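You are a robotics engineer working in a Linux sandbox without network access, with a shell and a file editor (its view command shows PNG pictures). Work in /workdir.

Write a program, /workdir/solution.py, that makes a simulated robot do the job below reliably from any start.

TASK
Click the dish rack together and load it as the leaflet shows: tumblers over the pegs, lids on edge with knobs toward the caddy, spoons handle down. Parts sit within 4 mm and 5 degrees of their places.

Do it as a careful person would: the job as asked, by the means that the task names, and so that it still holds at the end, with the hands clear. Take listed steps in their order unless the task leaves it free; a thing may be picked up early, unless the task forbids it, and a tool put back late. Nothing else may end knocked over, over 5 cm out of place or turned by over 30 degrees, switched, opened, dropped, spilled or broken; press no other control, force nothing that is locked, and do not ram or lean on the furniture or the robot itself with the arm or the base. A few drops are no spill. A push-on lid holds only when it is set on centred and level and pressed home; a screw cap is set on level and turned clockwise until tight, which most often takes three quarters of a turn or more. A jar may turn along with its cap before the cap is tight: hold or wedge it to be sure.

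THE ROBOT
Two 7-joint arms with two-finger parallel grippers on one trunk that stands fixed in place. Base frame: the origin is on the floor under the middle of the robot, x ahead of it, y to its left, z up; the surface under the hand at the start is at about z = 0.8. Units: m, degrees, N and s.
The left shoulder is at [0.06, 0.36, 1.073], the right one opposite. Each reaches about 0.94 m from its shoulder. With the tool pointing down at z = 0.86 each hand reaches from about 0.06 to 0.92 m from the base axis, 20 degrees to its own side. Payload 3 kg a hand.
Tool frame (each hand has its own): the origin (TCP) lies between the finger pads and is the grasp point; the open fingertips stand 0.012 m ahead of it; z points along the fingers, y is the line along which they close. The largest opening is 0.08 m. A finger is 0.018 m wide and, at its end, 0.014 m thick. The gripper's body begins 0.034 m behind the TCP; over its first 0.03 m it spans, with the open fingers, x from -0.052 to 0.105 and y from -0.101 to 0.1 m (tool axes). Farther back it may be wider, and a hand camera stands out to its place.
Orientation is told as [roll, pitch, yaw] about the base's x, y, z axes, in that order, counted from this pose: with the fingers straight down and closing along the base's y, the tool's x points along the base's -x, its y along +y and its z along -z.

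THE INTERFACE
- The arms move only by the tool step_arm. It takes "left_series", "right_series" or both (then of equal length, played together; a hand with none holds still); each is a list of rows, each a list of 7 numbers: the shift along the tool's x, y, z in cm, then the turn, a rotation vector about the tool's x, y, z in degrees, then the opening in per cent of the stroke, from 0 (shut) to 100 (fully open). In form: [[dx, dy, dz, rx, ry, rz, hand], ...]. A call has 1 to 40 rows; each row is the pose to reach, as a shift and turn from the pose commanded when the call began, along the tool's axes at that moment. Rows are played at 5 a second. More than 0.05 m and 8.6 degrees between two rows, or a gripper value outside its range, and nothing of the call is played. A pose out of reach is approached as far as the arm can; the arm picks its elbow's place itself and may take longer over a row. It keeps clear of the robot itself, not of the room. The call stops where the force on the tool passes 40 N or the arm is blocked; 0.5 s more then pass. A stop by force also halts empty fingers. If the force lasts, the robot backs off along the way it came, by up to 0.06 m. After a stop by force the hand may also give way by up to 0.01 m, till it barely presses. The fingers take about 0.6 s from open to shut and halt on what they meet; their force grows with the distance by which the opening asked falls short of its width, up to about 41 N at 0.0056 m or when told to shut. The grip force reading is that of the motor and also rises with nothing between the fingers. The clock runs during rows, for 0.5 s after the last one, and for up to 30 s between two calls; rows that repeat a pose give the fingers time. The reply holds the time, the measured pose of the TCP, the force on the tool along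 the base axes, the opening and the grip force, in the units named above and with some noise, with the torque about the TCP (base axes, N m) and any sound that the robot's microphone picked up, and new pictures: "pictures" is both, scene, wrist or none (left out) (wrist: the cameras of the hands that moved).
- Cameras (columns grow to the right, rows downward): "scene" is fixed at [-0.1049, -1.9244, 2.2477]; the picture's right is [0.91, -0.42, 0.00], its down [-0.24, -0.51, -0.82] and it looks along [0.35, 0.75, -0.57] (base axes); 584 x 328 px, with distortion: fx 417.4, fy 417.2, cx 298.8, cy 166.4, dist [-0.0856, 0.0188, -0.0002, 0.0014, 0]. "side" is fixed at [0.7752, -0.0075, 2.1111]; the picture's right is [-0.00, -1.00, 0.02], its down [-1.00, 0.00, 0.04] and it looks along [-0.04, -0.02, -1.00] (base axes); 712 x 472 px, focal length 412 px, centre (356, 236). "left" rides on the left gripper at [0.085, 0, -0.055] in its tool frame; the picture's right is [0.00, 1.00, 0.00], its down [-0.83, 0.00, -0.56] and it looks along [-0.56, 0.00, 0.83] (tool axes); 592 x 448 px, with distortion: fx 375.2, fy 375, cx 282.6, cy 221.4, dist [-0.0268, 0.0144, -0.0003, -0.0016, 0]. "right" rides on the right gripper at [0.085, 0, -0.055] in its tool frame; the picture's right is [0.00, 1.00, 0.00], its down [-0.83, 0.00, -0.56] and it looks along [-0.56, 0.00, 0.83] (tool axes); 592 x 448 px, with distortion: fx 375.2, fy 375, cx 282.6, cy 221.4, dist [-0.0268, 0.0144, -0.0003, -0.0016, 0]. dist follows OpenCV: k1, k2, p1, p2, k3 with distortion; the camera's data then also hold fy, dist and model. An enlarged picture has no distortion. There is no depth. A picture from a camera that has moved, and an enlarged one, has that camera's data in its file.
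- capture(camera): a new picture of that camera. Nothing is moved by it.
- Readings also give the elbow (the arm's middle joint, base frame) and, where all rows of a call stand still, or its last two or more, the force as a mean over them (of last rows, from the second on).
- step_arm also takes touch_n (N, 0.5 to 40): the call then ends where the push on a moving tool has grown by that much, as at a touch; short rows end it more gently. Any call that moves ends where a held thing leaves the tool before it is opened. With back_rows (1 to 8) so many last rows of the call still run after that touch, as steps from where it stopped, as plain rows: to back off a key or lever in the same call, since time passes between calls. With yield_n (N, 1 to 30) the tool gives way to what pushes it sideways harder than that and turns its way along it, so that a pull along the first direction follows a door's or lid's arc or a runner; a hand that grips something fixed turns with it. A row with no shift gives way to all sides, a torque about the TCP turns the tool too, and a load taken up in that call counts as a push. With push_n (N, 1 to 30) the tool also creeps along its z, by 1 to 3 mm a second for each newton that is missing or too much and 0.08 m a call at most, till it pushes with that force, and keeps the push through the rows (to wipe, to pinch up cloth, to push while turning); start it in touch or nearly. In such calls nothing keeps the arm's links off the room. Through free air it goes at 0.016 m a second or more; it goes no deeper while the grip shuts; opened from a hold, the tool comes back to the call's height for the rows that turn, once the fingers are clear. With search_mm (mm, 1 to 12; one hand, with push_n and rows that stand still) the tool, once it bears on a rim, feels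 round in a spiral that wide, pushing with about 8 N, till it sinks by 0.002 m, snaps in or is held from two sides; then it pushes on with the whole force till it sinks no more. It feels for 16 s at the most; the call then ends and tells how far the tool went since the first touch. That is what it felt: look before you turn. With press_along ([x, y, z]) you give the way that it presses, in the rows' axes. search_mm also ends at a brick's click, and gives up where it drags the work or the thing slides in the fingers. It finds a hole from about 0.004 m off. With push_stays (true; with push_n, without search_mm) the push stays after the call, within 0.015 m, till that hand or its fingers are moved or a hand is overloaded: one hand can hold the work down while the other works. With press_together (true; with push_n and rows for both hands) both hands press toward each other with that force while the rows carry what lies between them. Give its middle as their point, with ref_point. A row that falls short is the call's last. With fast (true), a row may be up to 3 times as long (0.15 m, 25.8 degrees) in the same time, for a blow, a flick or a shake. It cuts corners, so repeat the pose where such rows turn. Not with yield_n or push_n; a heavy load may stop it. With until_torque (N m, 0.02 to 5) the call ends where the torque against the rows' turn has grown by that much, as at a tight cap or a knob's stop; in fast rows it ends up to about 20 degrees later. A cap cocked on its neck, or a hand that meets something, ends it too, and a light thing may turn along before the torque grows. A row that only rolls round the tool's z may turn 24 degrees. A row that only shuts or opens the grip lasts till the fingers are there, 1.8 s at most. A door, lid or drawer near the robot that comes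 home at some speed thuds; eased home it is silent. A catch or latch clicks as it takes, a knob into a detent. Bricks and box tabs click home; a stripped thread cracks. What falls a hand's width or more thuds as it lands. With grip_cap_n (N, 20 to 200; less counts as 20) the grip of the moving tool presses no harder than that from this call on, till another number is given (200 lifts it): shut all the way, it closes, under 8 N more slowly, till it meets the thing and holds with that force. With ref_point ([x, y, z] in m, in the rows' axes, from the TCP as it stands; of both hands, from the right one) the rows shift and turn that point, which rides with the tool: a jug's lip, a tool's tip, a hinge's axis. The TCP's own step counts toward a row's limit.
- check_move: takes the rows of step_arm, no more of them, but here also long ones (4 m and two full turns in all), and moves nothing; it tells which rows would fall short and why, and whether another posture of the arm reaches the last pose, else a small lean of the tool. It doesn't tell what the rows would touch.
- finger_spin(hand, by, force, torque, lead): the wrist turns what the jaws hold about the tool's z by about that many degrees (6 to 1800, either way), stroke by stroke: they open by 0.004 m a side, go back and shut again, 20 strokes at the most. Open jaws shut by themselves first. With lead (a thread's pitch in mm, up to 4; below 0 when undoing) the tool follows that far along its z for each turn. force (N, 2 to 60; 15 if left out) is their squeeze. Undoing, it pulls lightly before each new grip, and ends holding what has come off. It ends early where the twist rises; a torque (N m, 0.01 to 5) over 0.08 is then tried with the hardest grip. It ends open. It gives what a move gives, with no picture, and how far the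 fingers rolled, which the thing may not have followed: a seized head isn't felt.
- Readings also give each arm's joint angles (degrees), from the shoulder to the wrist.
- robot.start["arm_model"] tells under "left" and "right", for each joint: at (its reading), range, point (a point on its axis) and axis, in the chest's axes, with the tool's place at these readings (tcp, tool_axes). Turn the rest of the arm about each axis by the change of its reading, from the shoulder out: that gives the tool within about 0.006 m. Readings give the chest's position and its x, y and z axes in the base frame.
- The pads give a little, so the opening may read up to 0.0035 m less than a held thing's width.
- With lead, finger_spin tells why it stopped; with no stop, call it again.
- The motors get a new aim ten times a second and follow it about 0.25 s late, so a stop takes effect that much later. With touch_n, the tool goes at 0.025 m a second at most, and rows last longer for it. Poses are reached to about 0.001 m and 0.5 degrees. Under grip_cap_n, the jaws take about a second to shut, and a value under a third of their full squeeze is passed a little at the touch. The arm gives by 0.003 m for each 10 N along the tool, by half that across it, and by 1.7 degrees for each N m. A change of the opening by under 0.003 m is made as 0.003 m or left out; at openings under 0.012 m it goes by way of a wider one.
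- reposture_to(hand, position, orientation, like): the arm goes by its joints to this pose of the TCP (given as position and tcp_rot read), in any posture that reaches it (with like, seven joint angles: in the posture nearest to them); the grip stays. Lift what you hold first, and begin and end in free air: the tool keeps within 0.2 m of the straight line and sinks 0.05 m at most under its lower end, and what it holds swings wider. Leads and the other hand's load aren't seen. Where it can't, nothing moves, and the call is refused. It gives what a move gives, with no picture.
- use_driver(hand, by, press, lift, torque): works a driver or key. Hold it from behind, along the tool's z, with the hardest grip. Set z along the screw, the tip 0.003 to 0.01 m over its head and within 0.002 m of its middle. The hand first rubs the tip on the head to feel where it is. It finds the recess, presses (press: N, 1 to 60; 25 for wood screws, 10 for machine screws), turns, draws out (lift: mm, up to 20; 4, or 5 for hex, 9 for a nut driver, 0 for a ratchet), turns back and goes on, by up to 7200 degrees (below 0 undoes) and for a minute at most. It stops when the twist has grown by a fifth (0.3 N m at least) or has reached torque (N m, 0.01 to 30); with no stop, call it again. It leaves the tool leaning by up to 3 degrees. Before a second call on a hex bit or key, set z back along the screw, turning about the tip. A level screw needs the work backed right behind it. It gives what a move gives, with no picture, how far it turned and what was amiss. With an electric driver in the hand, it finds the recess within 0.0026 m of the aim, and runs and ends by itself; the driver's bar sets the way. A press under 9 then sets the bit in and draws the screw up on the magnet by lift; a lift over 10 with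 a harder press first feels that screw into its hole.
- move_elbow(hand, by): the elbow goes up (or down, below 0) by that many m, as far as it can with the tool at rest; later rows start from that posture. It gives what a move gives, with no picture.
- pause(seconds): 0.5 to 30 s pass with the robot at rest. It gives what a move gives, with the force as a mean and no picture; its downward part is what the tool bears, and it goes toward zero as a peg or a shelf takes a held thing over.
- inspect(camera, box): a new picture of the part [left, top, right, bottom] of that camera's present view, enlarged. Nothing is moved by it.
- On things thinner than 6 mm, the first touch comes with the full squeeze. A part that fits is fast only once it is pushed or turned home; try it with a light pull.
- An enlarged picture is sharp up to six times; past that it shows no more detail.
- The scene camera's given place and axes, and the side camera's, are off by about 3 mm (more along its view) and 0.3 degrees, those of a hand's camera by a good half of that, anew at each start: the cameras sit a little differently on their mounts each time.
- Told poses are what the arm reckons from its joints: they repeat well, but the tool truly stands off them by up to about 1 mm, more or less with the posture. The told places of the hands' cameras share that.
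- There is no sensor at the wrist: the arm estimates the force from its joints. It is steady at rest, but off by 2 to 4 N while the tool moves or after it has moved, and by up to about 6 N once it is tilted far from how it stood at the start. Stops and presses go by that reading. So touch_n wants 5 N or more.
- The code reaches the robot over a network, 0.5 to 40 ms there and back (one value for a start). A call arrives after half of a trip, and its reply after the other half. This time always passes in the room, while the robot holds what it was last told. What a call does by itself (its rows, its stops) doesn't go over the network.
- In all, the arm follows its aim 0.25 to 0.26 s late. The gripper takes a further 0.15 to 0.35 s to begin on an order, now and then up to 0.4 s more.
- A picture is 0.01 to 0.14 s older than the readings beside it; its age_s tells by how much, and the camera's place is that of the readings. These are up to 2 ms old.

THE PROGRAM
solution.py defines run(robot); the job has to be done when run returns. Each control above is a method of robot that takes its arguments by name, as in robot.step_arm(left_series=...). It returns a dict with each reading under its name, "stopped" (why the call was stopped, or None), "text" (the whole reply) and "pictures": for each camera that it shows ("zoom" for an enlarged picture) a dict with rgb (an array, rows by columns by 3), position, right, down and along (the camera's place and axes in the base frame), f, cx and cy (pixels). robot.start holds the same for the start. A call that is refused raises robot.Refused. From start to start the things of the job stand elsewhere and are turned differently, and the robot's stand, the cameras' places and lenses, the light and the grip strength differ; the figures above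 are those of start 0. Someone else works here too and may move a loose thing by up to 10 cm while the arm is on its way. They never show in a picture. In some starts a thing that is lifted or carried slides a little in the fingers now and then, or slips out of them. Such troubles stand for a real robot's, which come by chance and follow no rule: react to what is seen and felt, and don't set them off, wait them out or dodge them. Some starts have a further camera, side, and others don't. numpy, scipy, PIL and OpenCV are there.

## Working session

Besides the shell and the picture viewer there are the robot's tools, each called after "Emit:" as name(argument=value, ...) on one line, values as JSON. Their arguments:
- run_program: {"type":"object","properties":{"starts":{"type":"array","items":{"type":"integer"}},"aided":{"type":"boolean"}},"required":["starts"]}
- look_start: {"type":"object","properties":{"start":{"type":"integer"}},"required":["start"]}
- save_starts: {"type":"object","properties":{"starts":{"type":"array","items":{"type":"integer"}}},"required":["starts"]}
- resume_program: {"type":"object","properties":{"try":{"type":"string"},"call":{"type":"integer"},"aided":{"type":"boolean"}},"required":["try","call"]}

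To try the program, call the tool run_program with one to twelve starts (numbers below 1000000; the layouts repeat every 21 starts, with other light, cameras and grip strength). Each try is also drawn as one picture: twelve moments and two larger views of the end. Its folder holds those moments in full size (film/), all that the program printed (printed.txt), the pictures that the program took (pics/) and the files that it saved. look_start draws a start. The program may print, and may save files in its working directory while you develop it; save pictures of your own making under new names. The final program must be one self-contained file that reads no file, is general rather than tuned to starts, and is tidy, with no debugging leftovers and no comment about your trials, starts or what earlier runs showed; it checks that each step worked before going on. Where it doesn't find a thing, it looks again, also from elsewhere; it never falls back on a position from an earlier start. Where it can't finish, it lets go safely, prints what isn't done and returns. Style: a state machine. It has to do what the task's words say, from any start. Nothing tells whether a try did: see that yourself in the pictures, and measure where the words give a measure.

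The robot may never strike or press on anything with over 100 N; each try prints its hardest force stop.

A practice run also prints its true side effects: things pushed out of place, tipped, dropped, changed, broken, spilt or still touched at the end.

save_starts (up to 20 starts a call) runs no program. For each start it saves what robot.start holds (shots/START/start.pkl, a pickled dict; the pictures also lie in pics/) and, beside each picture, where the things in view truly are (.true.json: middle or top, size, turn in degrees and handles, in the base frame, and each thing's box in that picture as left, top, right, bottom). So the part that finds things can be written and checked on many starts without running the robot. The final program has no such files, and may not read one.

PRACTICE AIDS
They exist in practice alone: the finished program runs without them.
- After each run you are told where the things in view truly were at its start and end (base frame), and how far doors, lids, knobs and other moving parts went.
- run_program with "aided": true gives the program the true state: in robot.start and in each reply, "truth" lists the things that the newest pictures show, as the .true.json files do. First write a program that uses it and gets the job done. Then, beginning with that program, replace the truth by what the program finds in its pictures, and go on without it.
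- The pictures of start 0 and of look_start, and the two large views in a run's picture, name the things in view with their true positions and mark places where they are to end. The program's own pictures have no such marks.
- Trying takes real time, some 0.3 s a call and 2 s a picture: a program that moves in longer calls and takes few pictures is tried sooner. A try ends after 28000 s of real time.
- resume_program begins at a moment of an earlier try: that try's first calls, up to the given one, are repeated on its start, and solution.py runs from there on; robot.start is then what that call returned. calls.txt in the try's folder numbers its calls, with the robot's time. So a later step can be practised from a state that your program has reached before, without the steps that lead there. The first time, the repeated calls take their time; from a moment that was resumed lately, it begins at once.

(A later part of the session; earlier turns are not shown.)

View /workdir/v/a.png

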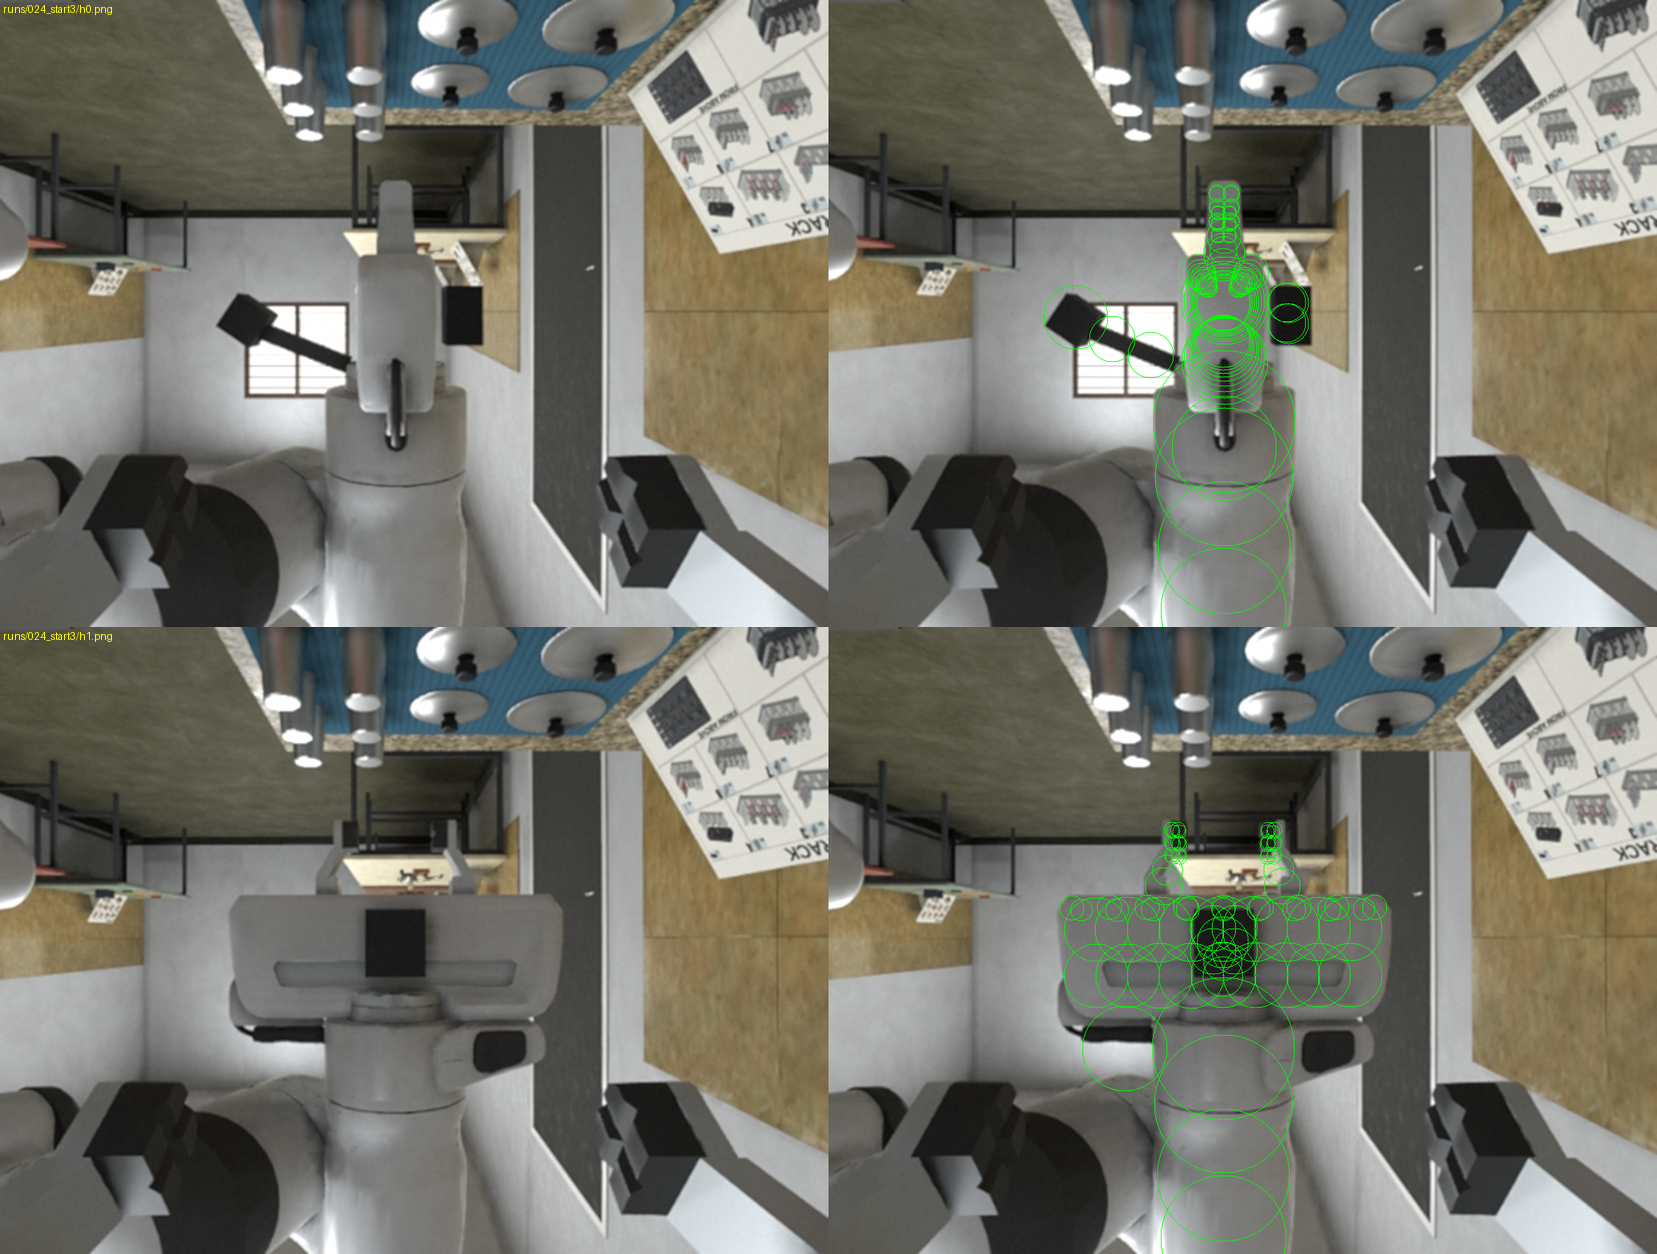

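```bash
cd /workdir && grep -l "small lid" runs/*/printed.txt; tail -22 runs/019_start3/printed.txt | cut -c1-190; ls runs/019_start3 | tr '\n' ' '; cat dev/e11.py | tail -22
```

```text
runs/017_start3/printed.txt
runs/019_start3/printed.txt
   FIT  basket d=[ 1.2 -1.7 -0.4] [-0.  -0.  -0.2] sup=0.98 n=116
   INHAND in d=[-0.3 -0.6  0.5] [-0.  -0.5  0.1] sup=[0.73, 0.73, 0.74, 0.71, 0.16]
in [-0.0006  0.0833  0.0982] [-0.    -0.997  0.082] [ 0.4  0.2 -0.6]
CHOOSE small lid 2.92 right 1
   FIT hover small lid d=[ 0.4 -1.7 -0.2] [-0.1 -0.   0. ] sup=0.94 n=237
   INHAND lifted d=[ 0.1  1.  -0.2] [-0.  -0.3 -0. ] sup=[0.75, 0.76, 0.68, 0.76, 0.34]
   INHAND hover d=[-1.  -0.7  0.4] [ 0. -0.  0.] sup=[0.72, 0.72, 0.72, 0.72, 0.34]
   FIT  basket d=[ 1.  -1.3 -0.2] [-0.1 -0.1 -0.3] sup=0.95 n=249
   INHAND in d=[ 0.1  0.1 -0.1] [-0.1  0.3  0.1] sup=[0.71, 0.71, 0.71, 0.71, 0.45]
in [0.0006 0.0101 0.0823] [-0.001 -1.     0.   ] [ 0.4  0.3 -0.2]
CHOOSE small lid 2.88 right 1
   FIT hover small lid d=[-0.6 -0.5 -0.1] [-0.  -0.   0.1] sup=0.95 n=238
   INHAND lifted d=[0.2 0.4 0.1] [-0.  -0.3 -0. ] sup=[0.81, 0.81, 0.82, 0.82, 0.38]
   INHAND hover d=[-1.1 -0.2 -0. ] [ 0.1 -0.  -0. ] sup=[0.74, 0.36, 0.74, 0.34, 0.3]
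   FIT  basket d=[ 1.1 -1.4 -0.3] [-0.1 -0.  -0.3] sup=0.97 n=254
   INHAND in d=[-0.1 -0.2  0.5] [-0.1  0.1  0. ] sup=[0.65, 0.64, 0.65, 0.64, 0.39]
in [-0.0003 -0.0569  0.0817] [-0.002 -0.995  0.1  ] [-0.3  0.8  0.6]
   TRUTH large washed lid [0.747, 0.008, 1.039] -176.0 95 [0.932, 1.146]
   TRUTH large washed lid [0.747, -0.062, 1.039] 178.0 93 [0.937, 1.142]
   TRUTH small washed lid [0.746, -0.131, 1.021] -13.0 98 [0.937, 1.105]
   TRUTH small washed lid [0.745, -0.201, 1.022] -176.0 94 [0.936, 1.108]
SAVED d after call 85
calls.txt d.pkl film film.png o01_lid.jpg o01_lid.pkl o02_lidset.jpg o02_lidset.pkl o03_lid.jpg o03_lid.pkl o04_lidset.jpg o04_lidset.pkl o05_lid.jpg o05_lid.pkl o06_lidset.jpg o06_lidset.pkl o07_lid.jpg o07_lid.pkl o08_lidset.jpg o08_lidset.pkl pics printed.txt solution.py def run(robot):
    cell=Cell(Spy(robot,quiet=True)); L,R=cell.arms; cell.start0=robot.start
    cell.things=[from_truth(t) for t in robot.start['truth']]+[Thing(LEAFLET,pose(0.96,-0.51,0.8))]
    for k,y in enumerate((-0.61,-0.41)):
        P=np.array([0.985,y,0.855])
        q=R.viewpoint(P,[(d,az,el,r,abs(r)/60+abs(az)/30+d*10) for d in (0.2,0.24,0.28) for az in (0,-15,15) for el in (30,40) for r in (0,180)]); R.travel(q); v=R.look()
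        u=v.project(P); w=0.075/norm(v.T[:3,3]-P)*375
        print(u,w)
        for j,(dx,dy) in enumerate(((0,0),(-.45,0),(.45,0))):
            s=w if j==0 else 0.5*w
            cell.robot.inspect(camera='right',box=[int(u[0]+dx*w-s),int(u[1]-s*.75),int(u[0]+dx*w+s),int(u[1]+s*.75)])
```

```bash
cd /workdir && ls && wc -l src/*.py && cat src/00_head.py src/10_shapes.py src/15_parts.py
```

```text
E3.pkl
cal.py
dev
dv.py
fitshape.py
fs2.py
m1.py
m2.py
m3.py
mk.sh
mont.py
pics
runs
shots
solution.py
src
src_v1
start0
summ.py
sv
v
  107 src/00_head.py
   66 src/10_shapes.py
  196 src/15_parts.py
  400 src/20_vision.py
   98 src/30_kin.py
  271 src/40_arm.py
  348 src/50_job.py
 1486 total
"""Click the dish rack together and load it in the order of its leaflet.

A state machine (class Job) runs the steps. Things are found in the pictures of the two hand
cameras by matching outlines of known parts; grips and paths are chosen against a model of the arms
and of what stands on the table. Units: m, degrees, N. Poses are 4 x 4 matrices in the base frame.
"""
import functools
import itertools
import math
from dataclasses import dataclass

import cv2
import numpy as np
from numpy.linalg import inv, norm
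from scipy.sparse.csgraph import dijkstra
from scipy.spatial import ConvexHull
from scipy.spatial.distance import cdist
from scipy.spatial.transform import Rotation

TABLE, TABLE_FRONT, TABLE_LEFT = 0.8, 0.42, 0.5
LEFT_WALL, BACK_WALL = 0.64, 1.17


class Trouble(Exception):
    """A step can't go on as planned."""


# ---------------------------------------------------------------- geometry

def pose(x=0.0, y=0.0, z=0.0, rx=0.0, ry=0.0, rz=0.0):
    """A shift and turns about the fixed x, y and z axes, in that order."""
    T = np.eye(4)
    T[:3, :3] = Rotation.from_euler("xyz", [rx, ry, rz], degrees=True).as_matrix()
    T[:3, 3] = x, y, z
    return T


def twist(step):
    """The pose of a six-vector: a shift and a rotation vector in radians."""
    T = np.eye(4)
    T[:3, :3] = Rotation.from_rotvec(step[3:6]).as_matrix()
    T[:3, 3] = step[:3]
    return T


def untwist(T):
    return np.r_[T[:3, 3], Rotation.from_matrix(T[:3, :3]).as_rotvec()]


def carry(T, points):
    """Points moved by a pose, or by each of a stack of poses."""
    shift = T[:3, 3] if T.ndim == 2 else T[..., None, :3, 3]
    return np.asarray(points, float) @ T[..., :3, :3].swapaxes(-1, -2) + shift


def shifted(T, offset):
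    out = T.copy()
    out[..., :3, 3] += offset
    return out


def raised(T, height):
    return shifted(T, (0.0, 0.0, height))


def blend(A, B, share):
    return A @ twist(untwist(inv(A) @ B) * share)


def apart(A, B):
    """Distance and angle between two poses."""
    step = untwist(inv(A) @ B)
    return float(norm(step[:3])), math.degrees(norm(step[3:]))


def unit(v):
    v = np.asarray(v, float)
    return v / (norm(v, axis=-1, keepdims=True) + 1e-12)


def angle(a, b):
    return math.degrees(math.acos(np.clip(unit(a) @ unit(b), -1.0, 1.0)))


def wrap(degrees, period=360.0):
    return (degrees + period / 2) % period - period / 2


def heading(T):
    return math.degrees(math.atan2(T[1, 0], T[0, 0]))


def roll_pitch_yaw(T):
    """A tool pose's orientation as the robot counts it."""
    R = T @ pose(ry=180)
    yaw = heading(R)
    R = pose(rz=-yaw) @ R
    return [math.degrees(math.atan2(-R[1, 2], R[1, 1])), math.degrees(math.atan2(-R[2, 0], R[0, 0])), yaw]


def lean(T):
    return angle(T[:3, 2], (0, 0, 1))


def tool(point, azimuth=0.0, tilt=0.0, flipped=False):
    """The TCP at a point, fingers down but swung by tilt toward the azimuth; the camera trails unless flipped."""
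    return pose(*point, ry=-tilt, rz=azimuth) @ pose(ry=180, rz=180 if flipped else 0)


# ---------------------------------------------------------------- shapes: unions of convex pieces

def block(x, y, z, bevel=0.0):
    """Corners of a box from its ranges in mm; a single number stands for the range from minus to plus it."""
    spans = np.array([(-s, s) if np.isscalar(s) else s for s in (x, y, z)], float)
    cuts = [np.eye(3)[k] == 0 for k in range(3)] if bevel else [np.zeros(3)]
    return np.vstack([list(itertools.product(*(spans + np.outer(cut, (bevel, -bevel))))) for cut in cuts]) / 1000


def lathe(profile, x=0.0, y=0.0, sides=32):
    """A convex turned piece from (radius, height) pairs in mm."""
    a = np.arange(sides) * 2 * math.pi / sides
    return np.vstack([np.c_[x + r * np.cos(a), y + r * np.sin(a), np.full(sides, z)] for r, z in profile]) / 1000


def slabs(profile, half):
    """An upright plate from (half width, height) pairs in mm, as a stack of convex slabs."""
    return [np.array([(s * w, t * half, z) for w, z in pair for s in (-1, 1) for t in (-1, 1)]) / 1000
            for pair in zip(profile, profile[1:]) if pair[1][1] > pair[0][1]]


def wire(path, radius):
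    """A round wire along a path in mm, as a chain of rods."""
    path = np.array(path, float)
    a = np.arange(12)[:, None] * math.pi / 6
    along = unit(np.gradient(path, axis=0))
    u = unit(np.cross(along, (0, 1, 0)))
    rings = [p + radius * (np.cos(a) * s + np.sin(a) * np.cross(t, s)) for p, t, s in zip(path, along, u)]
    return [np.vstack(pair) / 1000 for pair in zip(rings, rings[1:])]


class Solid:
    """A body to keep clear of; skin holds points all over its surface."""

    def __init__(self, pieces, grain=0.012):
        self.pieces = pieces
        hulls = [ConvexHull(piece) for piece in pieces]
        planes = [np.unique(hull.equations.round(4), axis=0) for hull in hulls]
        self.starts = np.cumsum([0] + [len(p) for p in planes[:-1]])
        self.planes = np.vstack(planes).T.astype(np.float32)
        self.corners = np.vstack(pieces)
        self.low, self.high = self.corners.min(0), self.corners.max(0)
        self.middle = (self.low + self.high) / 2
        shares = np.array([(a, b, 24 - a - b) for a in range(25) for b in range(25 - a)]) / 24
        skin = np.vstack([(shares @ hull.points[hull.simplices]).reshape(-1, 3) for hull in hulls])
        skin = skin[np.argsort(-norm(skin - self.middle, axis=1))]
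        self.skin = skin[np.unique(np.floor(skin / grain), axis=0, return_index=True)[1]]

    def distance(self, points, within):
        """A lower bound of the points' distances, tight where it is less than within."""
        out = np.maximum(self.low - points, points - self.high).max(-1)
        near = out < within
        sides = points[near].astype(np.float32) @ self.planes[:3] + self.planes[3]
        out[near] = np.maximum.reduceat(sides, self.starts, axis=1).min(1)
        return out

    def hides(self, eye, points):
        """Which points lie behind the body, seen from the eye."""
        here = eye.astype(np.float32) @ self.planes[:3] + self.planes[3]
        rise = points.astype(np.float32) @ self.planes[:3] + self.planes[3] - here + 1e-9
        crossing = -here / rise
        enter = np.maximum.reduceat(np.where(rise < 0, crossing, 0), self.starts, axis=1)
        leave = np.minimum.reduceat(np.where(rise > 0, crossing, 1), self.starts, axis=1)
        return (np.maximum(enter, 0) < np.minimum(leave, 0.995)).any(1)


# ---------------------------------------------------------------- the parts

@dataclass(frozen=True)
class Stuff:
    """A material: its ranges of the three tones, and the mix of red, green and blue that falls across its edge."""
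    ranges: tuple
    edge: tuple = None

    def likeness(self, tones):
        low, high = np.array(self.ranges, np.float32).T
        return np.clip(0.5 + np.minimum(tones - low, high - tones) / (0.35, 0.14, 0.14), 0, 1).min(-1)


PALE = Stuff(((-0.2, 9), (0.18, 0.75), (-9, 0.3)), (0, 0, 1))
BLACK = Stuff(((-9, -0.65), (0.1, 0.8), (-9, 0.3)), (-0.33, -0.33, -0.33))
STEEL = Stuff(((-0.55, 9), (0.15, 0.75), (-9, 0.3)))
RED = Stuff(((-9, 9), (-9, 0), (0.55, 9)), (1, -1, 0))
BLUE = Stuff(((-9, 9), (0.75, 9), (-9, 0)), (-1, 0, 1))
MIRROR = Stuff(())


@dataclass
class Grip:
    """A tool pose in the thing's frame, the width it closes on, the opening to come with, and a handicap."""
    T: np.ndarray
    width: float
    opening: float
    cost: float = 0.0


@dataclass
class Rest:
    """A way to lie on the table: the pose over a point of it, and the turns under which to look for that."""
    T: np.ndarray
    yaws: tuple


@dataclass(eq=False)
class Kind:
    """A type of thing.

    Marks are its visible pieces by stuff. Turned about its z by any of twins it is the same. Proof is the share of
    its contour that the pictures must bear out, and depth is how far it sinks into its seat.
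    """
    name: str
    solid: Solid
    marks: list = ()
    rests: list = ()
    grips: list = ()
    twins: tuple = (0, 180)
    proof: float = 0.5
    depth: float = 0.0

    @property
    def lift(self):
        return max(self.depth + 0.035, 0.05)

    def alike(self, places):
        """The poses, for each of these, in which it fills the same room."""
        return np.array([T @ pose(rz=turn) for T in places for turn in self.twins])


@dataclass(eq=False)
class Thing:
    kind: Kind
    T: np.ndarray

    @property
    def middle(self):
        return carry(self.T, self.kind.solid.middle)

    def hides(self, eye, points):
        T = inv(self.T)
        return self.kind.solid.hides(carry(T, eye), carry(T, points))

    def doubles(self, other):
        """Whether it would stand inside the other, or fill much the same room as another of its kind."""
        solid, T = other.kind.solid, inv(other.T) @ self.T
        if other.kind is not self.kind:
            return solid.distance(carry(T, [self.kind.solid.middle]), 0.01)[0] < -0.004
        boxed = np.abs(carry(T, solid.skin) - solid.middle) < (solid.high - solid.low) / 2 + 0.004
        return boxed.all(1).mean() > 0.2


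def pinches(point, azimuth, tilts, width, opening, cost=0.0, rise=0.0):
    """Grips at a point in mm that close across the azimuth and lean along it, with the camera on either side."""
    return [Grip(raised(tool(np.array(point) / 1000, azimuth, tilt, flipped), rise * abs(math.sin(math.radians(tilt)))),
                 width / 1000, opening / 1000, cost + (tilt / 50) ** 2) for tilt in tilts for flipped in (False, True)]


def tray(x, y, floor, top, side, end):
    return [block(x, y, floor)] + [block(sorted((s * x, s * (x - side))), y, (floor[1], top)) for s in (-1, 1)] \
        + [block(x, sorted((s * y, s * (y - end))), (floor[1], top)) for s in (-1, 1)]


def rounded(x, y, radius, profile):
    """A box with rounded corners from (inset, height) pairs in mm."""
    return np.vstack([lathe([(radius - inset, z) for inset, z in profile], sx * (x - radius), sy * (y - radius), 16)
                      for sx in (-1, 1) for sy in (-1, 1)])


def lid(name, radius):
    def shape(sides):
        dome = [(radius - 2, 0), (radius, 2), (radius, 3.8), (0.85 * radius, 6), (0.7 * radius, 8),
                (0.4 * radius, 11.6), (10, 13.5)]
        return [lathe(profile, sides=sides) for profile in (dome, [(10.7, 13.5), (8.6, 17.4)], [(8.6, 17.4), (8.6, 22)],
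                                                            [(8.6, 21), (13.1, 24.7), (13.1, 36.2), (10, 38)])]

    grips = [Grip(tool((0, 0, 0.032), 0, tilt), 0.026, 0.046, (tilt / 60) ** 2) for tilt in (25, 30, 35, 40, 45)]
    return Kind(name, Solid(shape(16)), [(shape(48), STEEL), (shape(32)[1:], BLACK)], [Rest(pose(), (0,))], grips, ROUND,
                proof=0.65, depth=0.036)


ROUND = tuple(range(0, 360, 15))
HALF_TURN, FULL_TURN = tuple(range(0, 180, 3)), tuple(range(0, 360, 4))
PEGS = [(x, y) for x in (48, -48) for y in (100, 0, -100)]
PEG = [(19.2, 14), (12.3, 53.6), (8.3, 58.8)]
PANEL_EDGE = [(80, -18), (80, 0), (100, 0), (100, 12), (96, 18), (88, 31), (85, 39), (84, 46), (84, 64), (85, 71),
              (88, 79), (96, 92), (100, 98), (100, 110), (60, 110), (60, 121), (57, 124)]
LID_SLOTS = (146, 76, 6, -64)
HOOP = [(24, 19), (27.5, 60.5), (29.5, 64.4), (33.3, 67.1), (43.5, 67.1), (47.4, 64.2), (48.9, 60.6), (54.1, 19)]
HOOPS = [rod for y in LID_SLOTS for side in (-1, 1) for foot, flare in ((8.2, 0), (-6, -7.5))
         for rod in wire([(side * x, y + foot + flare * (z - 19) / 48, z) for x, z in HOOP], 2.4)]
CUP = [(28.8, 0), (22, 78), (20, 80)]
BOWL = carry(pose(0, 0.002, 0.1355, rx=90), lathe([(22.5, -0.5), (22.5, 1), (12, 5)]) * (15.5 / 22.5, 1, 1))
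LEAFLET = np.array([(x, y, z) for x, z in ((275, 0), (400, 310), (500, 0)) for y in (-210, 370)]) / 1000
SWINGS = (-30, -15, 0, 15, 30)

BASE = Kind("base", Solid(tray(110, 180, (0, 14), 30, 5, 21) + [lathe(PEG, x, y, 8) for x, y in PEGS], 0.025),
            [([lathe(PEG, x, y, 16) for x, y in PEGS], PALE),
             ([rounded(110, 180, 12, [(2, 7.5), (0, 9.5), (0, 28.3), (2, 30.3)])], BLACK)],
            [Rest(pose(), HALF_TURN)], pinches((107.5, 0, 28), 90, SWINGS, 5, 24, rise=0.009), proof=0.65)
PANEL = Kind("panel", Solid([block(80, 5, (-18, 0)), block(100, 5, (0, 110)), block(60, 5, (110, 124))], 0.02),
             [(slabs(PANEL_EDGE, 4.5), PALE)], [Rest(pose(z=0.024), HALF_TURN)], pinches((0, 0, 114), 0, SWINGS, 10, 34),
             depth=0.018)
HOLDER = Kind("panel holder", Solid([block(90, 55, (0, 21))]))
BASKET = Kind("basket", Solid(tray(110, 180, (0, 19), 75, 7, 6) + [block(105, (-135, -131), (19, 66))]
                              + [block(sorted((s * 22, s * 56)), (y - 16, y + 11), (19, 70))
                                 for s in (-1, 1) for y in LID_SLOTS], 0.025),
              [(HOOPS, PALE), ([rounded(110, 180, 10, [(2, 67), (0, 69), (0, 73), (2, 75)]),
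                                rounded(108, 178, 10, [(0, 14), (0, 70)])], BLACK)],
              [Rest(pose(), HALF_TURN), Rest(pose(rz=180), HALF_TURN)],
              [grip for side in (-1, 1) for grip in pinches((side * 107, 0, 60), 90, SWINGS, 5, 30)], (0,),
              proof=0.72, depth=0.016)
TUMBLER = Kind("tumbler", Solid([lathe(CUP, sides=16)]),
               [([lathe(CUP)], MIRROR), ([lathe([(22.2, 76.5), (22.1, 77.7), (19.5, 80)])], STEEL)],
               [Rest(pose(), (0,))], pinches((0, 0, 67), 0, (0, 12, 24, 36), 46, 74), ROUND, depth=0.045)
LARGE_LID, SMALL_LID = lid("large lid", 75), lid("small lid", 60)
CADDY = Kind("caddy", Solid([block(102.5, sorted((s * 13, s * 18.5)), (0, 85)) for s in (-1, 1)]
                            + [block((max(x - 7, -102.5), min(x + 7, 102.5)), 13, (0, 85))
                               for x in range(-100, 101, 40)], 0.015),
             [([block(102.5, 18.5, (0, 85))], PALE)], [Rest(pose(), HALF_TURN)],
             pinches((20, 0, 82), 90, (-10, 0, 10), 14, 22, cost=0.3)
             + pinches((0, 0, 74), 0, (-45, *SWINGS, 45), 37, 62), proof=0.8, depth=0.056)
SPOON = Kind("spoon", Solid([block(6.5, 5, (0, 92)), block(3, 2, (92, 113)), block(15.5, 4, (113, 158), 3)], 0.01),
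             [([block(6.4, 4.7, (0, 92), 1.9)], RED), ([BOWL], STEEL)], [Rest(pose(0, 0.079, 0.005, rx=90), FULL_TURN)],
             [Grip(pose(0, 0.009, 0.088, rx=90) @ pose(rz=turn), 0.012, 0.03) for turn in (-90, 90)], (0,),
             depth=0.08)
MAT = Kind("mat with the leaflet behind it", Solid([block(260, 190, (0, 4)), LEAFLET], 0.05))
UNSEEN = Kind("unseen things", Solid([block((380, 1200), (-900, 640), (0, 160)),
                                      block((950, 1200), (-900, -100), (0, 320))], 0.3))


@dataclass(eq=False)
class Seat:
    """A place in the leaflet: a pose on the thing in another seat, and how far from it a thing may end."""
    name: str
    kind: Kind
    carrier: "Seat" = None
    offset: np.ndarray = None
    play: tuple = (0.003, 3.0)
    thing: Thing = None
    attempts: int = 0

    @property
    def T(self):
        return self.carrier.thing.T @ self.offset


def leaflet():
    """The seats in the order in which they are filled. The caddy's bay is at the basket's -y end."""
    base = Seat("base", BASE)
    basket = Seat("basket", BASKET, base, pose(z=0.142))
    caddy = Seat("caddy", CADDY, basket, pose(0, -0.155, 0.019))
    lids = [(LARGE_LID, 0.0985)] * 2 + [(SMALL_LID, 0.0813)] * 2
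    return [base,
            *(Seat(f"end panel {n}", PANEL, base, pose(0, y, 0.032)) for n, y in enumerate((0.1695, -0.1695), 1)),
            *(Seat(f"tumbler {n}", TUMBLER, base, pose(x / 1000, y / 1000, 0.014)) for n, (x, y) in enumerate(PEGS, 1)),
            basket,
            *(Seat(f"lid {n}", kind, basket, pose(0, y / 1000, z, rx=90), (0.008, 6.0))
              for n, (y, (kind, z)) in enumerate(zip(LID_SLOTS, lids), 1)),
            caddy,
            *(Seat(f"spoon {n}", SPOON, caddy, pose(x, 0, 0.005, rz=180), (0.008, 10.0))
              for n, x in enumerate((0.08, 0.04, 0.0, -0.04, -0.08), 1))]
```

```bash
cd /workdir && cat src/30_kin.py src/40_arm.py
```

```text
# ---------------------------------------------------------------- arm model

def balls(radius, xs, ys, zs):
    return np.array([(x, y, z, radius) for x in xs for y in ys for z in zs], float) / 1000


FINGER = np.vstack([balls(5, (-4, 4), (5, 9), (7, -1, -9)), balls(10, (0,), (12,), (-18,)),
                    balls(12, (0,), (14,), (-28,))])
PALM = np.vstack([balls(21, (0,), range(-80, 81, 20), (-55, -84)), balls(8, (-12, 12), range(-92, 93, 23), (-42,)),
                  balls(13, (-40,), (-6, 6), (-55, -68)), balls(21, (93,), (0,), (-64,)),
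                  balls(15, (70,), (0,), (-78,)), balls(15, (46,), (0,), (-88,)),
                  balls(46, (0,), (0,), (-130, -165, -210, -250)), balls(28, (0,), (62,), (-130,))])
CAMERA = pose(0.085, 0, -0.055, ry=-34.2) @ pose(rz=90)
HAND = np.vstack([FINGER, FINGER * (1, -1, 1, 1), PALM])
SPREAD = np.outer(np.repeat([0.5, -0.5, 0], [len(FINGER), len(FINGER), len(PALM)]), (0, 1, 0))


def hand_balls(T, opening):
    """Centres and radii of balls that fill the gripper, its camera and the wrist."""
    return carry(T, HAND[:, :3] + SPREAD * np.asarray(opening)[..., None, None]), HAND[:, 3]


class Chain:
    """Kinematics of one arm, for many postures at once."""

    def __init__(self, model, chest):
        self.at = np.array(model["at"], float)
        self.low, self.high = np.array(model["range"], float).T
        self.points = carry(chest, model["point"])
        self.axes = unit(np.array(model["axis"]) @ chest[:3, :3].T)
        self.tcp = np.eye(4)
        self.tcp[:3, :3] = Rotation.from_matrix(np.array(model["tool_axes"]).T).as_matrix()
        self.tcp[:3, 3] = model["tcp"]
        self.tcp = chest @ self.tcp
        self.cross = np.array([np.cross(np.eye(3), axis) for axis in self.axes])
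        self.shoulder = self.points[0]

    def forward(self, q):
        """Tool poses, and the point and axis of every joint."""
        turn = np.radians(np.atleast_2d(q) - self.at)
        R, p = np.tile(np.eye(3), (len(turn), 1, 1)), np.zeros((len(turn), 3))
        points, axes = np.empty((len(turn), 7, 3)), np.empty((len(turn), 7, 3))
        for j, K in enumerate(self.cross):
            points[:, j], axes[:, j] = R @ self.points[j] + p, R @ self.axes[j]
            a = turn[:, j, None, None]
            R = R @ (np.eye(3) + np.sin(a) * K + (1 - np.cos(a)) * (K @ K))
            p = points[:, j] - R @ self.points[j]
        T = np.tile(np.eye(4), (len(turn), 1, 1))
        T[:, :3, :3], T[:, :3, 3] = R @ self.tcp[:3, :3], R @ self.tcp[:3, 3] + p
        return T, points, axes

    def link_balls(self, q):
        _, p, a = self.forward(q)
        forearm = a[:, 4] * ((p[:, 3] - p[:, 4]) * a[:, 4]).sum(1, keepdims=True)
        centres = [p[:, 1] + share * (p[:, 2] - p[:, 1]) for share in (0.3, 0.65, 1.0)]
        for side in (-0.055, 0.055):
            centres += [p[:, 3] + side * a[:, 3]] + [p[:, 4] + side * a[:, 5] + share * forearm for share in (0, 0.18)]
        centres += [p[:, 4] + share * forearm for share in (0, 0.36, 0.54, 0.72, 0.9)]
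        return np.stack(centres, 1), np.full(len(centres), 0.072)

    def linearise(self, targets, q):
        T, points, axes = self.forward(q)
        turn = Rotation.from_matrix(targets[:, :3, :3] @ T[:, :3, :3].swapaxes(1, 2)).as_rotvec()
        error = np.c_[targets[:, :3, 3] - T[:, :3, 3], 0.25 * turn]
        return error, np.concatenate([np.cross(axes, T[:, None, :3, 3] - points), 0.25 * axes], 2)

    def awkward(self, q):
        """The cost of nearing joint limits or a dropped elbow, and its slope."""
        over, under = np.exp((q - self.high) / 14), np.exp((self.low - q) / 14)
        weight = np.array([0, 0, 0.6, 0, 0.15, 0, 0]) / 90 ** 2
        return (3 * (over + under) + weight * q * q).sum(1), 3 * (over - under) / 14 + 2 * weight * q

    def solve(self, targets, q, steps=5, relax=0):
        """Postures for the tool poses, going on from q, and their costs (infinite where they fail)."""
        for step in range(steps + relax):
            error, J = self.linearise(targets, q)
            error *= 0.1 / np.maximum(norm(error, axis=1, keepdims=True), 0.1)
            drift = np.clip(-15 * self.awkward(q)[1], -0.15, 0.15) * (step < relax)
            error -= (drift[:, None] @ J)[:, 0]
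            damping = (3e-3 if step < relax / 2 else 2e-5) * np.eye(6)
            move = (J @ np.linalg.solve(J.swapaxes(1, 2) @ J + damping, error[..., None]))[..., 0] + drift
            q = np.clip(q + np.degrees(np.clip(move, -0.5, 0.5)), self.low + 4, self.high - 4)
        error, J = self.linearise(targets, q)
        agility = np.sqrt(np.abs(np.linalg.eigvalsh(J.swapaxes(1, 2) @ J)[:, 0]))
        cost = self.awkward(q)[0] + (0.03 / (agility + 1e-6)) ** 2
        return q, np.where((norm(error, axis=1) < 5e-4) & (agility > 0.02), cost, np.inf)

    def postures(self, targets):
        """Several solutions for each tool pose, as arrays over poses and seeds."""
        seeds = np.array([(0, 20, elbow, 100, -elbow, 70, roll) for elbow in (-35, 35) for roll in (-150, -45, 60)],
                         float)
        q = np.tile(seeds, (len(targets), 1, 1))
        wrist = targets[:, :3, 3] - 0.2 * targets[:, :3, 2] - self.shoulder
        q[..., 0] = np.degrees(np.arctan2(wrist[:, 1:2], wrist[:, :1])) - 0.8 * seeds[:, 2]
        q, cost = self.solve(np.repeat(targets, len(seeds), 0), q.reshape(-1, 7), relax=24)
        return q.reshape(len(targets), -1, 7), cost.reshape(len(targets), -1)


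# ---------------------------------------------------------------- planning and moving

class Cell:
    """The robot, its latest readings and what is known to stand on the table."""

    def __init__(self, robot):
        self.robot = robot
        self.reading = robot.start
        self.things = []
        self.arms = [Arm(self, side) for side in ("left", "right")]

    def call(self, control, **arguments):
        self.reading = getattr(self.robot, control)(**arguments)
        for arm in self.arms:
            if arm.load:
                arm.load.T = arm.T @ arm.held
        return self.reading

    def gaps(self, centres, radii, skip=(), floor=True):
        """The smallest gap to the room and its things, for each set of balls."""
        gap = np.minimum(LEFT_WALL - centres[..., 1], BACK_WALL - centres[..., 0])
        if floor:
            gap = np.minimum(gap, centres[..., 2] - TABLE)
        within = np.max(radii) + 0.04
        low, high = centres.reshape(-1, 3).min(0) - within, centres.reshape(-1, 3).max(0) + within
        for thing in self.things:
            corners = carry(thing.T, thing.kind.solid.corners)
            if thing not in skip and (corners.max(0) > low).all() and (corners.min(0) < high).all():
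                gap = np.minimum(gap, thing.kind.solid.distance(carry(inv(thing.T), centres), within))
        return np.minimum((gap - radii).min(-1), 0.04)

    def touching(self, thing):
        skin = carry(thing.T, thing.kind.solid.skin)
        return [other for other in self.things if other.kind.solid.distance(carry(inv(other.T), skin), 0.01).min() < 0.004]

    def room(self, thing, places):
        """How far the thing would stay from all else and from the table's edge, standing at each place."""
        skin = carry(places, thing.kind.solid.skin)
        edge = np.minimum(skin[..., 0] - TABLE_FRONT, TABLE_LEFT - skin[..., 1]).min(-1)
        return np.minimum(self.gaps(skin, 0.0, [thing], floor=False), edge)


@dataclass
class Visit:
    """A straight way down to or up from a grip: the hovers of the empty and the loaded hand, and their postures."""
    contact: np.ndarray
    empty: np.ndarray
    q_empty: np.ndarray
    q_loaded: np.ndarray


class Arm:
    def __init__(self, cell, side):
        start = cell.robot.start
        chest = pose(*start["chest position"])
        chest[:3, :3] = np.array(start["chest axes"]).T
        self.cell, self.side = cell, side
        self.chain = Chain(start["arm_model"][side], chest)
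        self.home = np.array([0, -45, 0, 135, 0, 80, 0], float)
        self.opening = 0.08
        self.load, self.held = None, None
        self.mount, self.table_tone = np.eye(4), np.zeros(3, np.float32)

    def read(self, name):
        return np.array(self.cell.reading[f"{self.side}_{name}"], float)

    @property
    def T(self):
        return pose(*self.read("position"), *self.read("tcp_rot")) @ pose(ry=180)

    @property
    def q(self):
        return self.read("joint angles")

    @property
    def width(self):
        return float(self.read("grip_width"))

    @property
    def other(self):
        return next(arm for arm in self.cell.arms if arm is not self)

    def body(self, q):
        """Balls that fill the arm in these postures."""
        hand, links = hand_balls(self.chain.forward(q)[0], self.width), self.chain.link_balls(q)
        return np.concatenate([hand[0], links[0]], 1), np.r_[hand[1], links[1]]

    def gaps(self, q):
        """How far the arm and its load stay from everything, the other arm included, in each posture."""
        centres, radii = self.body(q)
        if self.load:
            skin = carry(self.chain.forward(q)[0] @ self.held, self.load.kind.solid.skin)
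            centres, radii = np.concatenate([centres, skin], 1), np.r_[radii, np.zeros(skin.shape[1])]
        theirs, sizes = (part[..., 2 * len(FINGER)::2, :] if part.ndim == 3 else part[2 * len(FINGER)::2]
                         for part in self.other.body(self.other.q))
        between = cdist(centres.reshape(-1, 3), theirs[0]) - sizes
        between = (between.min(1).reshape(len(centres), -1) - radii).min(1) - 0.02
        return np.minimum(self.cell.gaps(centres, radii, skip=[self.load]), between)

    # -- choosing grips

    def visits(self, thing, grips, places):
        """Costs and visits for every grip at every place of the thing, which may rub on what it touches there."""
        cell, solid, lift = self.cell, thing.kind.solid, thing.kind.lift
        touching = cell.touching(Thing(thing.kind, places[0]))
        shape = (len(grips), len(places))
        places = np.tile(places, (len(grips), 1, 1))
        contact = places @ np.repeat([grip.T for grip in grips], shape[1], 0)
        opening, width = np.repeat([(grip.opening, grip.width) for grip in grips], shape[1], 0).T
        cost = np.full(len(contact), np.inf)
        found = np.full(len(contact), None)
        wrist = contact[:, :3, 3] - 0.21 * contact[:, :3, 2]
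        live = np.flatnonzero((norm(wrist - self.chain.shoulder, axis=1) < 0.82) & (contact[:, 2, 2] < 0.1))

        def hand_gap(way):
            gap = np.full(len(live), np.inf)
            for share in (0, 0.15, 0.35, 0.65, 1):
                centres, radii = hand_balls(shifted(contact[live], share * way), opening[live])
                own = solid.distance(carry(inv(places[live]), centres), 0.06) - radii
                gap = np.minimum(gap, np.where(own.min(1) > 0, cell.gaps(centres, radii, [thing]), -1))
            return gap

        if len(live):
            ways = np.stack([np.tile((0, 0, 0.1), (len(live), 1)), -0.1 * contact[live, :3, 2]])
            gaps = np.stack([hand_gap(way) for way in ways])
            pick = (gaps[1] > gaps[0] + 0.001).astype(int), np.arange(len(live))
            clear = gaps[pick] > 0.001
            live, way, gap = live[clear], ways[pick][clear], gaps[pick][clear]
        if len(live):
            q, costs = self.chain.postures(contact[live])
            links = cell.gaps(*self.chain.link_balls(q.reshape(-1, 7)), [thing]).reshape(costs.shape)
            costs = costs + np.where(links > 0.005, np.exp(-links / 0.015), np.inf)
            q, total, ends = q[np.arange(len(q)), costs.argmin(1)], costs.min(1), []
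            for offset in (way, np.array([0, 0, lift])):
                end = q
                for share in (0.5, 1):
                    end, extra = self.chain.solve(shifted(contact[live], share * offset), end)
                    total = total + 0.15 * extra
                ends.append(end)
            for share in (0.2, 0.6, 1):
                gap = np.minimum(gap, cell.gaps(*hand_balls(raised(contact[live], share * lift), width[live]), [thing]))
                skin = carry(raised(places[live], share * lift), solid.skin)
                total[cell.gaps(skin, 0.0, [thing, *touching], floor=False) < 0.001] = np.inf
            cost[live] = total + np.where(gap > 0.001, 3 * np.exp(-gap / 0.005), np.inf)
            for k, n in enumerate(live):
                found[n] = Visit(contact[n], shifted(contact[n], way[k]), ends[0][k], ends[1][k])
        return cost.reshape(shape), found.reshape(shape)

    # -- moving

    def passable(self, a, b, margin):
        share = np.linspace(0, 1, int(np.abs(b - a).max() / 2.5) + 4)[:, None]
        q = a + share * (b - a)
        tcp = self.chain.forward(q)[0][:, :3, 3]
        straight = tcp[0] + share * (tcp[-1] - tcp[0])
        if norm(tcp - straight, axis=1).max() > 0.16 or tcp[:, 2].min() < straight[:, 2].min() - 0.04:
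            return False
        gaps = self.gaps(q)
        away = norm(np.stack([q - a, q - b]), axis=2)
        return (gaps >= np.minimum(margin, (gaps[[0, -1], None] - 0.002 + 0.0005 * away).min(0))).all()

    def route(self, goal, barred):
        """Postures to pass on the way to the goal, by a lazy search among raised and scattered ones."""
        start = self.q
        if not barred and self.passable(start, goal, 0.025):
            return [goal]
        nodes = [start, goal]
        for q in (start, goal):
            T = self.chain.forward(q)[0]
            for _ in range(4):
                T = shifted(T, (0, 0, 0.06))
                q = self.chain.solve(T, np.atleast_2d(q), steps=8)[0][0]
                nodes.append(q)
        rng = np.random.default_rng(len(barred))
        nodes += list(rng.dirichlet(np.ones(3), 40) @ np.array([nodes[5], nodes[9], self.home])
                      + rng.normal(0, 12, (40, 7)))
        nodes = np.clip(nodes, self.chain.low + 4, self.chain.high - 4)
        nodes = nodes[(self.gaps(nodes) > 0.012) | (np.arange(len(nodes)) < 2)]
        for margin in (0.025, 0.008):
            length = cdist(nodes, nodes) + 30
            for a, b in barred:
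                length[np.ix_(norm(nodes - a, axis=1) < 3, norm(nodes - b, axis=1) < 3)] = 0
            checked = set()
            for _ in range(250):
                before = dijkstra(length, indices=0, return_predecessors=True)[1]
                path = [1]
                while path[0] > 0:
                    path.insert(0, before[path[0]])
                if path[0] < 0:
                    break
                legs = [leg for leg in zip(path, path[1:]) if leg not in checked]
                blocked = next((leg for leg in legs if not self.passable(*nodes[list(leg)], margin)), None)
                if blocked is None:
                    return list(nodes[path[1:]])
                checked.update(legs[:legs.index(blocked)])
                length[blocked] = 0
        raise Trouble(f"the {self.side} arm finds no free way")

    def travel(self, goal):
        """Go to a posture through free air."""
        if self.gaps(goal)[0] < 0:
            raise Trouble(f"there is no room for the {self.side} arm")
        barred = []
        while np.abs(self.q - goal).max() > 0.5:
            if len(barred) > 5:
                raise Trouble(f"the {self.side} arm refuses every way")
            for q in self.route(goal, barred):
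                T = self.chain.forward(q)[0][0]
                try:
                    reply = self.cell.call("reposture_to", hand=self.side, position=T[:3, 3].tolist(),
                                           orientation=roll_pitch_yaw(T), like=q.tolist())
                except self.cell.robot.Refused:
                    barred.append((self.q, q))
                    break
                if reply["stopped"]:
                    raise Trouble(f"the {self.side} arm was stopped: {reply['stopped']}")
            else:
                return

    def step(self, step, pace=0.04, hold=0, **options):
        """Move by a six-vector in the tool's axes from the commanded pose."""
        count = math.ceil(max(norm(step[:3]) / pace, norm(step[3:]) / (3 * pace), 1e-3))
        count = min(count, 40 - hold)
        rows = [[*(100 * step[:3] * share), *np.degrees(step[3:] * share), 1250 * self.opening]
                for share in np.minimum(np.arange(1, count + hold + 1) / count, 1)]
        options.setdefault("pictures", "none")
        return self.cell.call("step_arm", **{f"{self.side}_series": np.array(rows).tolist()}, **options)

    def line(self, target, **options):
        return self.step(untwist(inv(self.T) @ target), **options)

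    def nudge(self, offset, **options):
        return self.step(np.r_[np.asarray(offset) @ self.T[:3, :3], 0, 0, 0], **options)

    def set_jaws(self, opening, **options):
        self.opening = opening
        return self.step(np.zeros(6), **options)

    # -- looking

    def look(self):
        picture = self.cell.robot.capture(camera=self.side)["pictures"][self.side]
        own, theirs = hand_balls(self.T, self.width), self.other.body(self.other.q)
        fingers = 2 * len(FINGER)
        return View(picture, self, (np.vstack([own[0][:fingers], theirs[0][0]]), np.r_[own[1][:fingers], theirs[1]]))

    def sight(self, eyes, points):
        """For each eye, the share of the points that are hidden neither by this arm nor by a thing."""
        centres, radii = self.body(self.q)
        shares = []
        for eye in eyes:
            rays, balls = points - eye, centres[0] - eye
            nearest = np.clip(rays @ balls.T / (rays * rays).sum(1, keepdims=True), 0, 1)[..., None] * rays[:, None]
            seen = (norm(nearest - balls, axis=2) > radii).all(1)
            for thing in self.cell.things:
                seen[seen] = ~thing.hides(eye, points[seen])
            shares.append(seen.mean())
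        return np.array(shares)

    def viewpoint(self, target, stances):
        """The best posture to look at a point from; stances are (distance, azimuth, elevation, roll, handicap)."""
        cameras = np.array([pose(*target, ry=90 + elevation, rz=azimuth) @ pose(z=-distance, rz=90 + roll)
                            for distance, azimuth, elevation, roll, _ in stances])
        q, cost = self.chain.postures(cameras @ inv(CAMERA))
        cost = (cost + np.array(stances)[:, 4:] + np.abs(q - self.q).max(-1) / 400).ravel()
        for k in np.argsort(cost)[:np.isfinite(cost).sum()]:
            if self.gaps(q.reshape(-1, 7)[k])[0] > 0.02:
                return q.reshape(-1, 7)[k]
        return None
```

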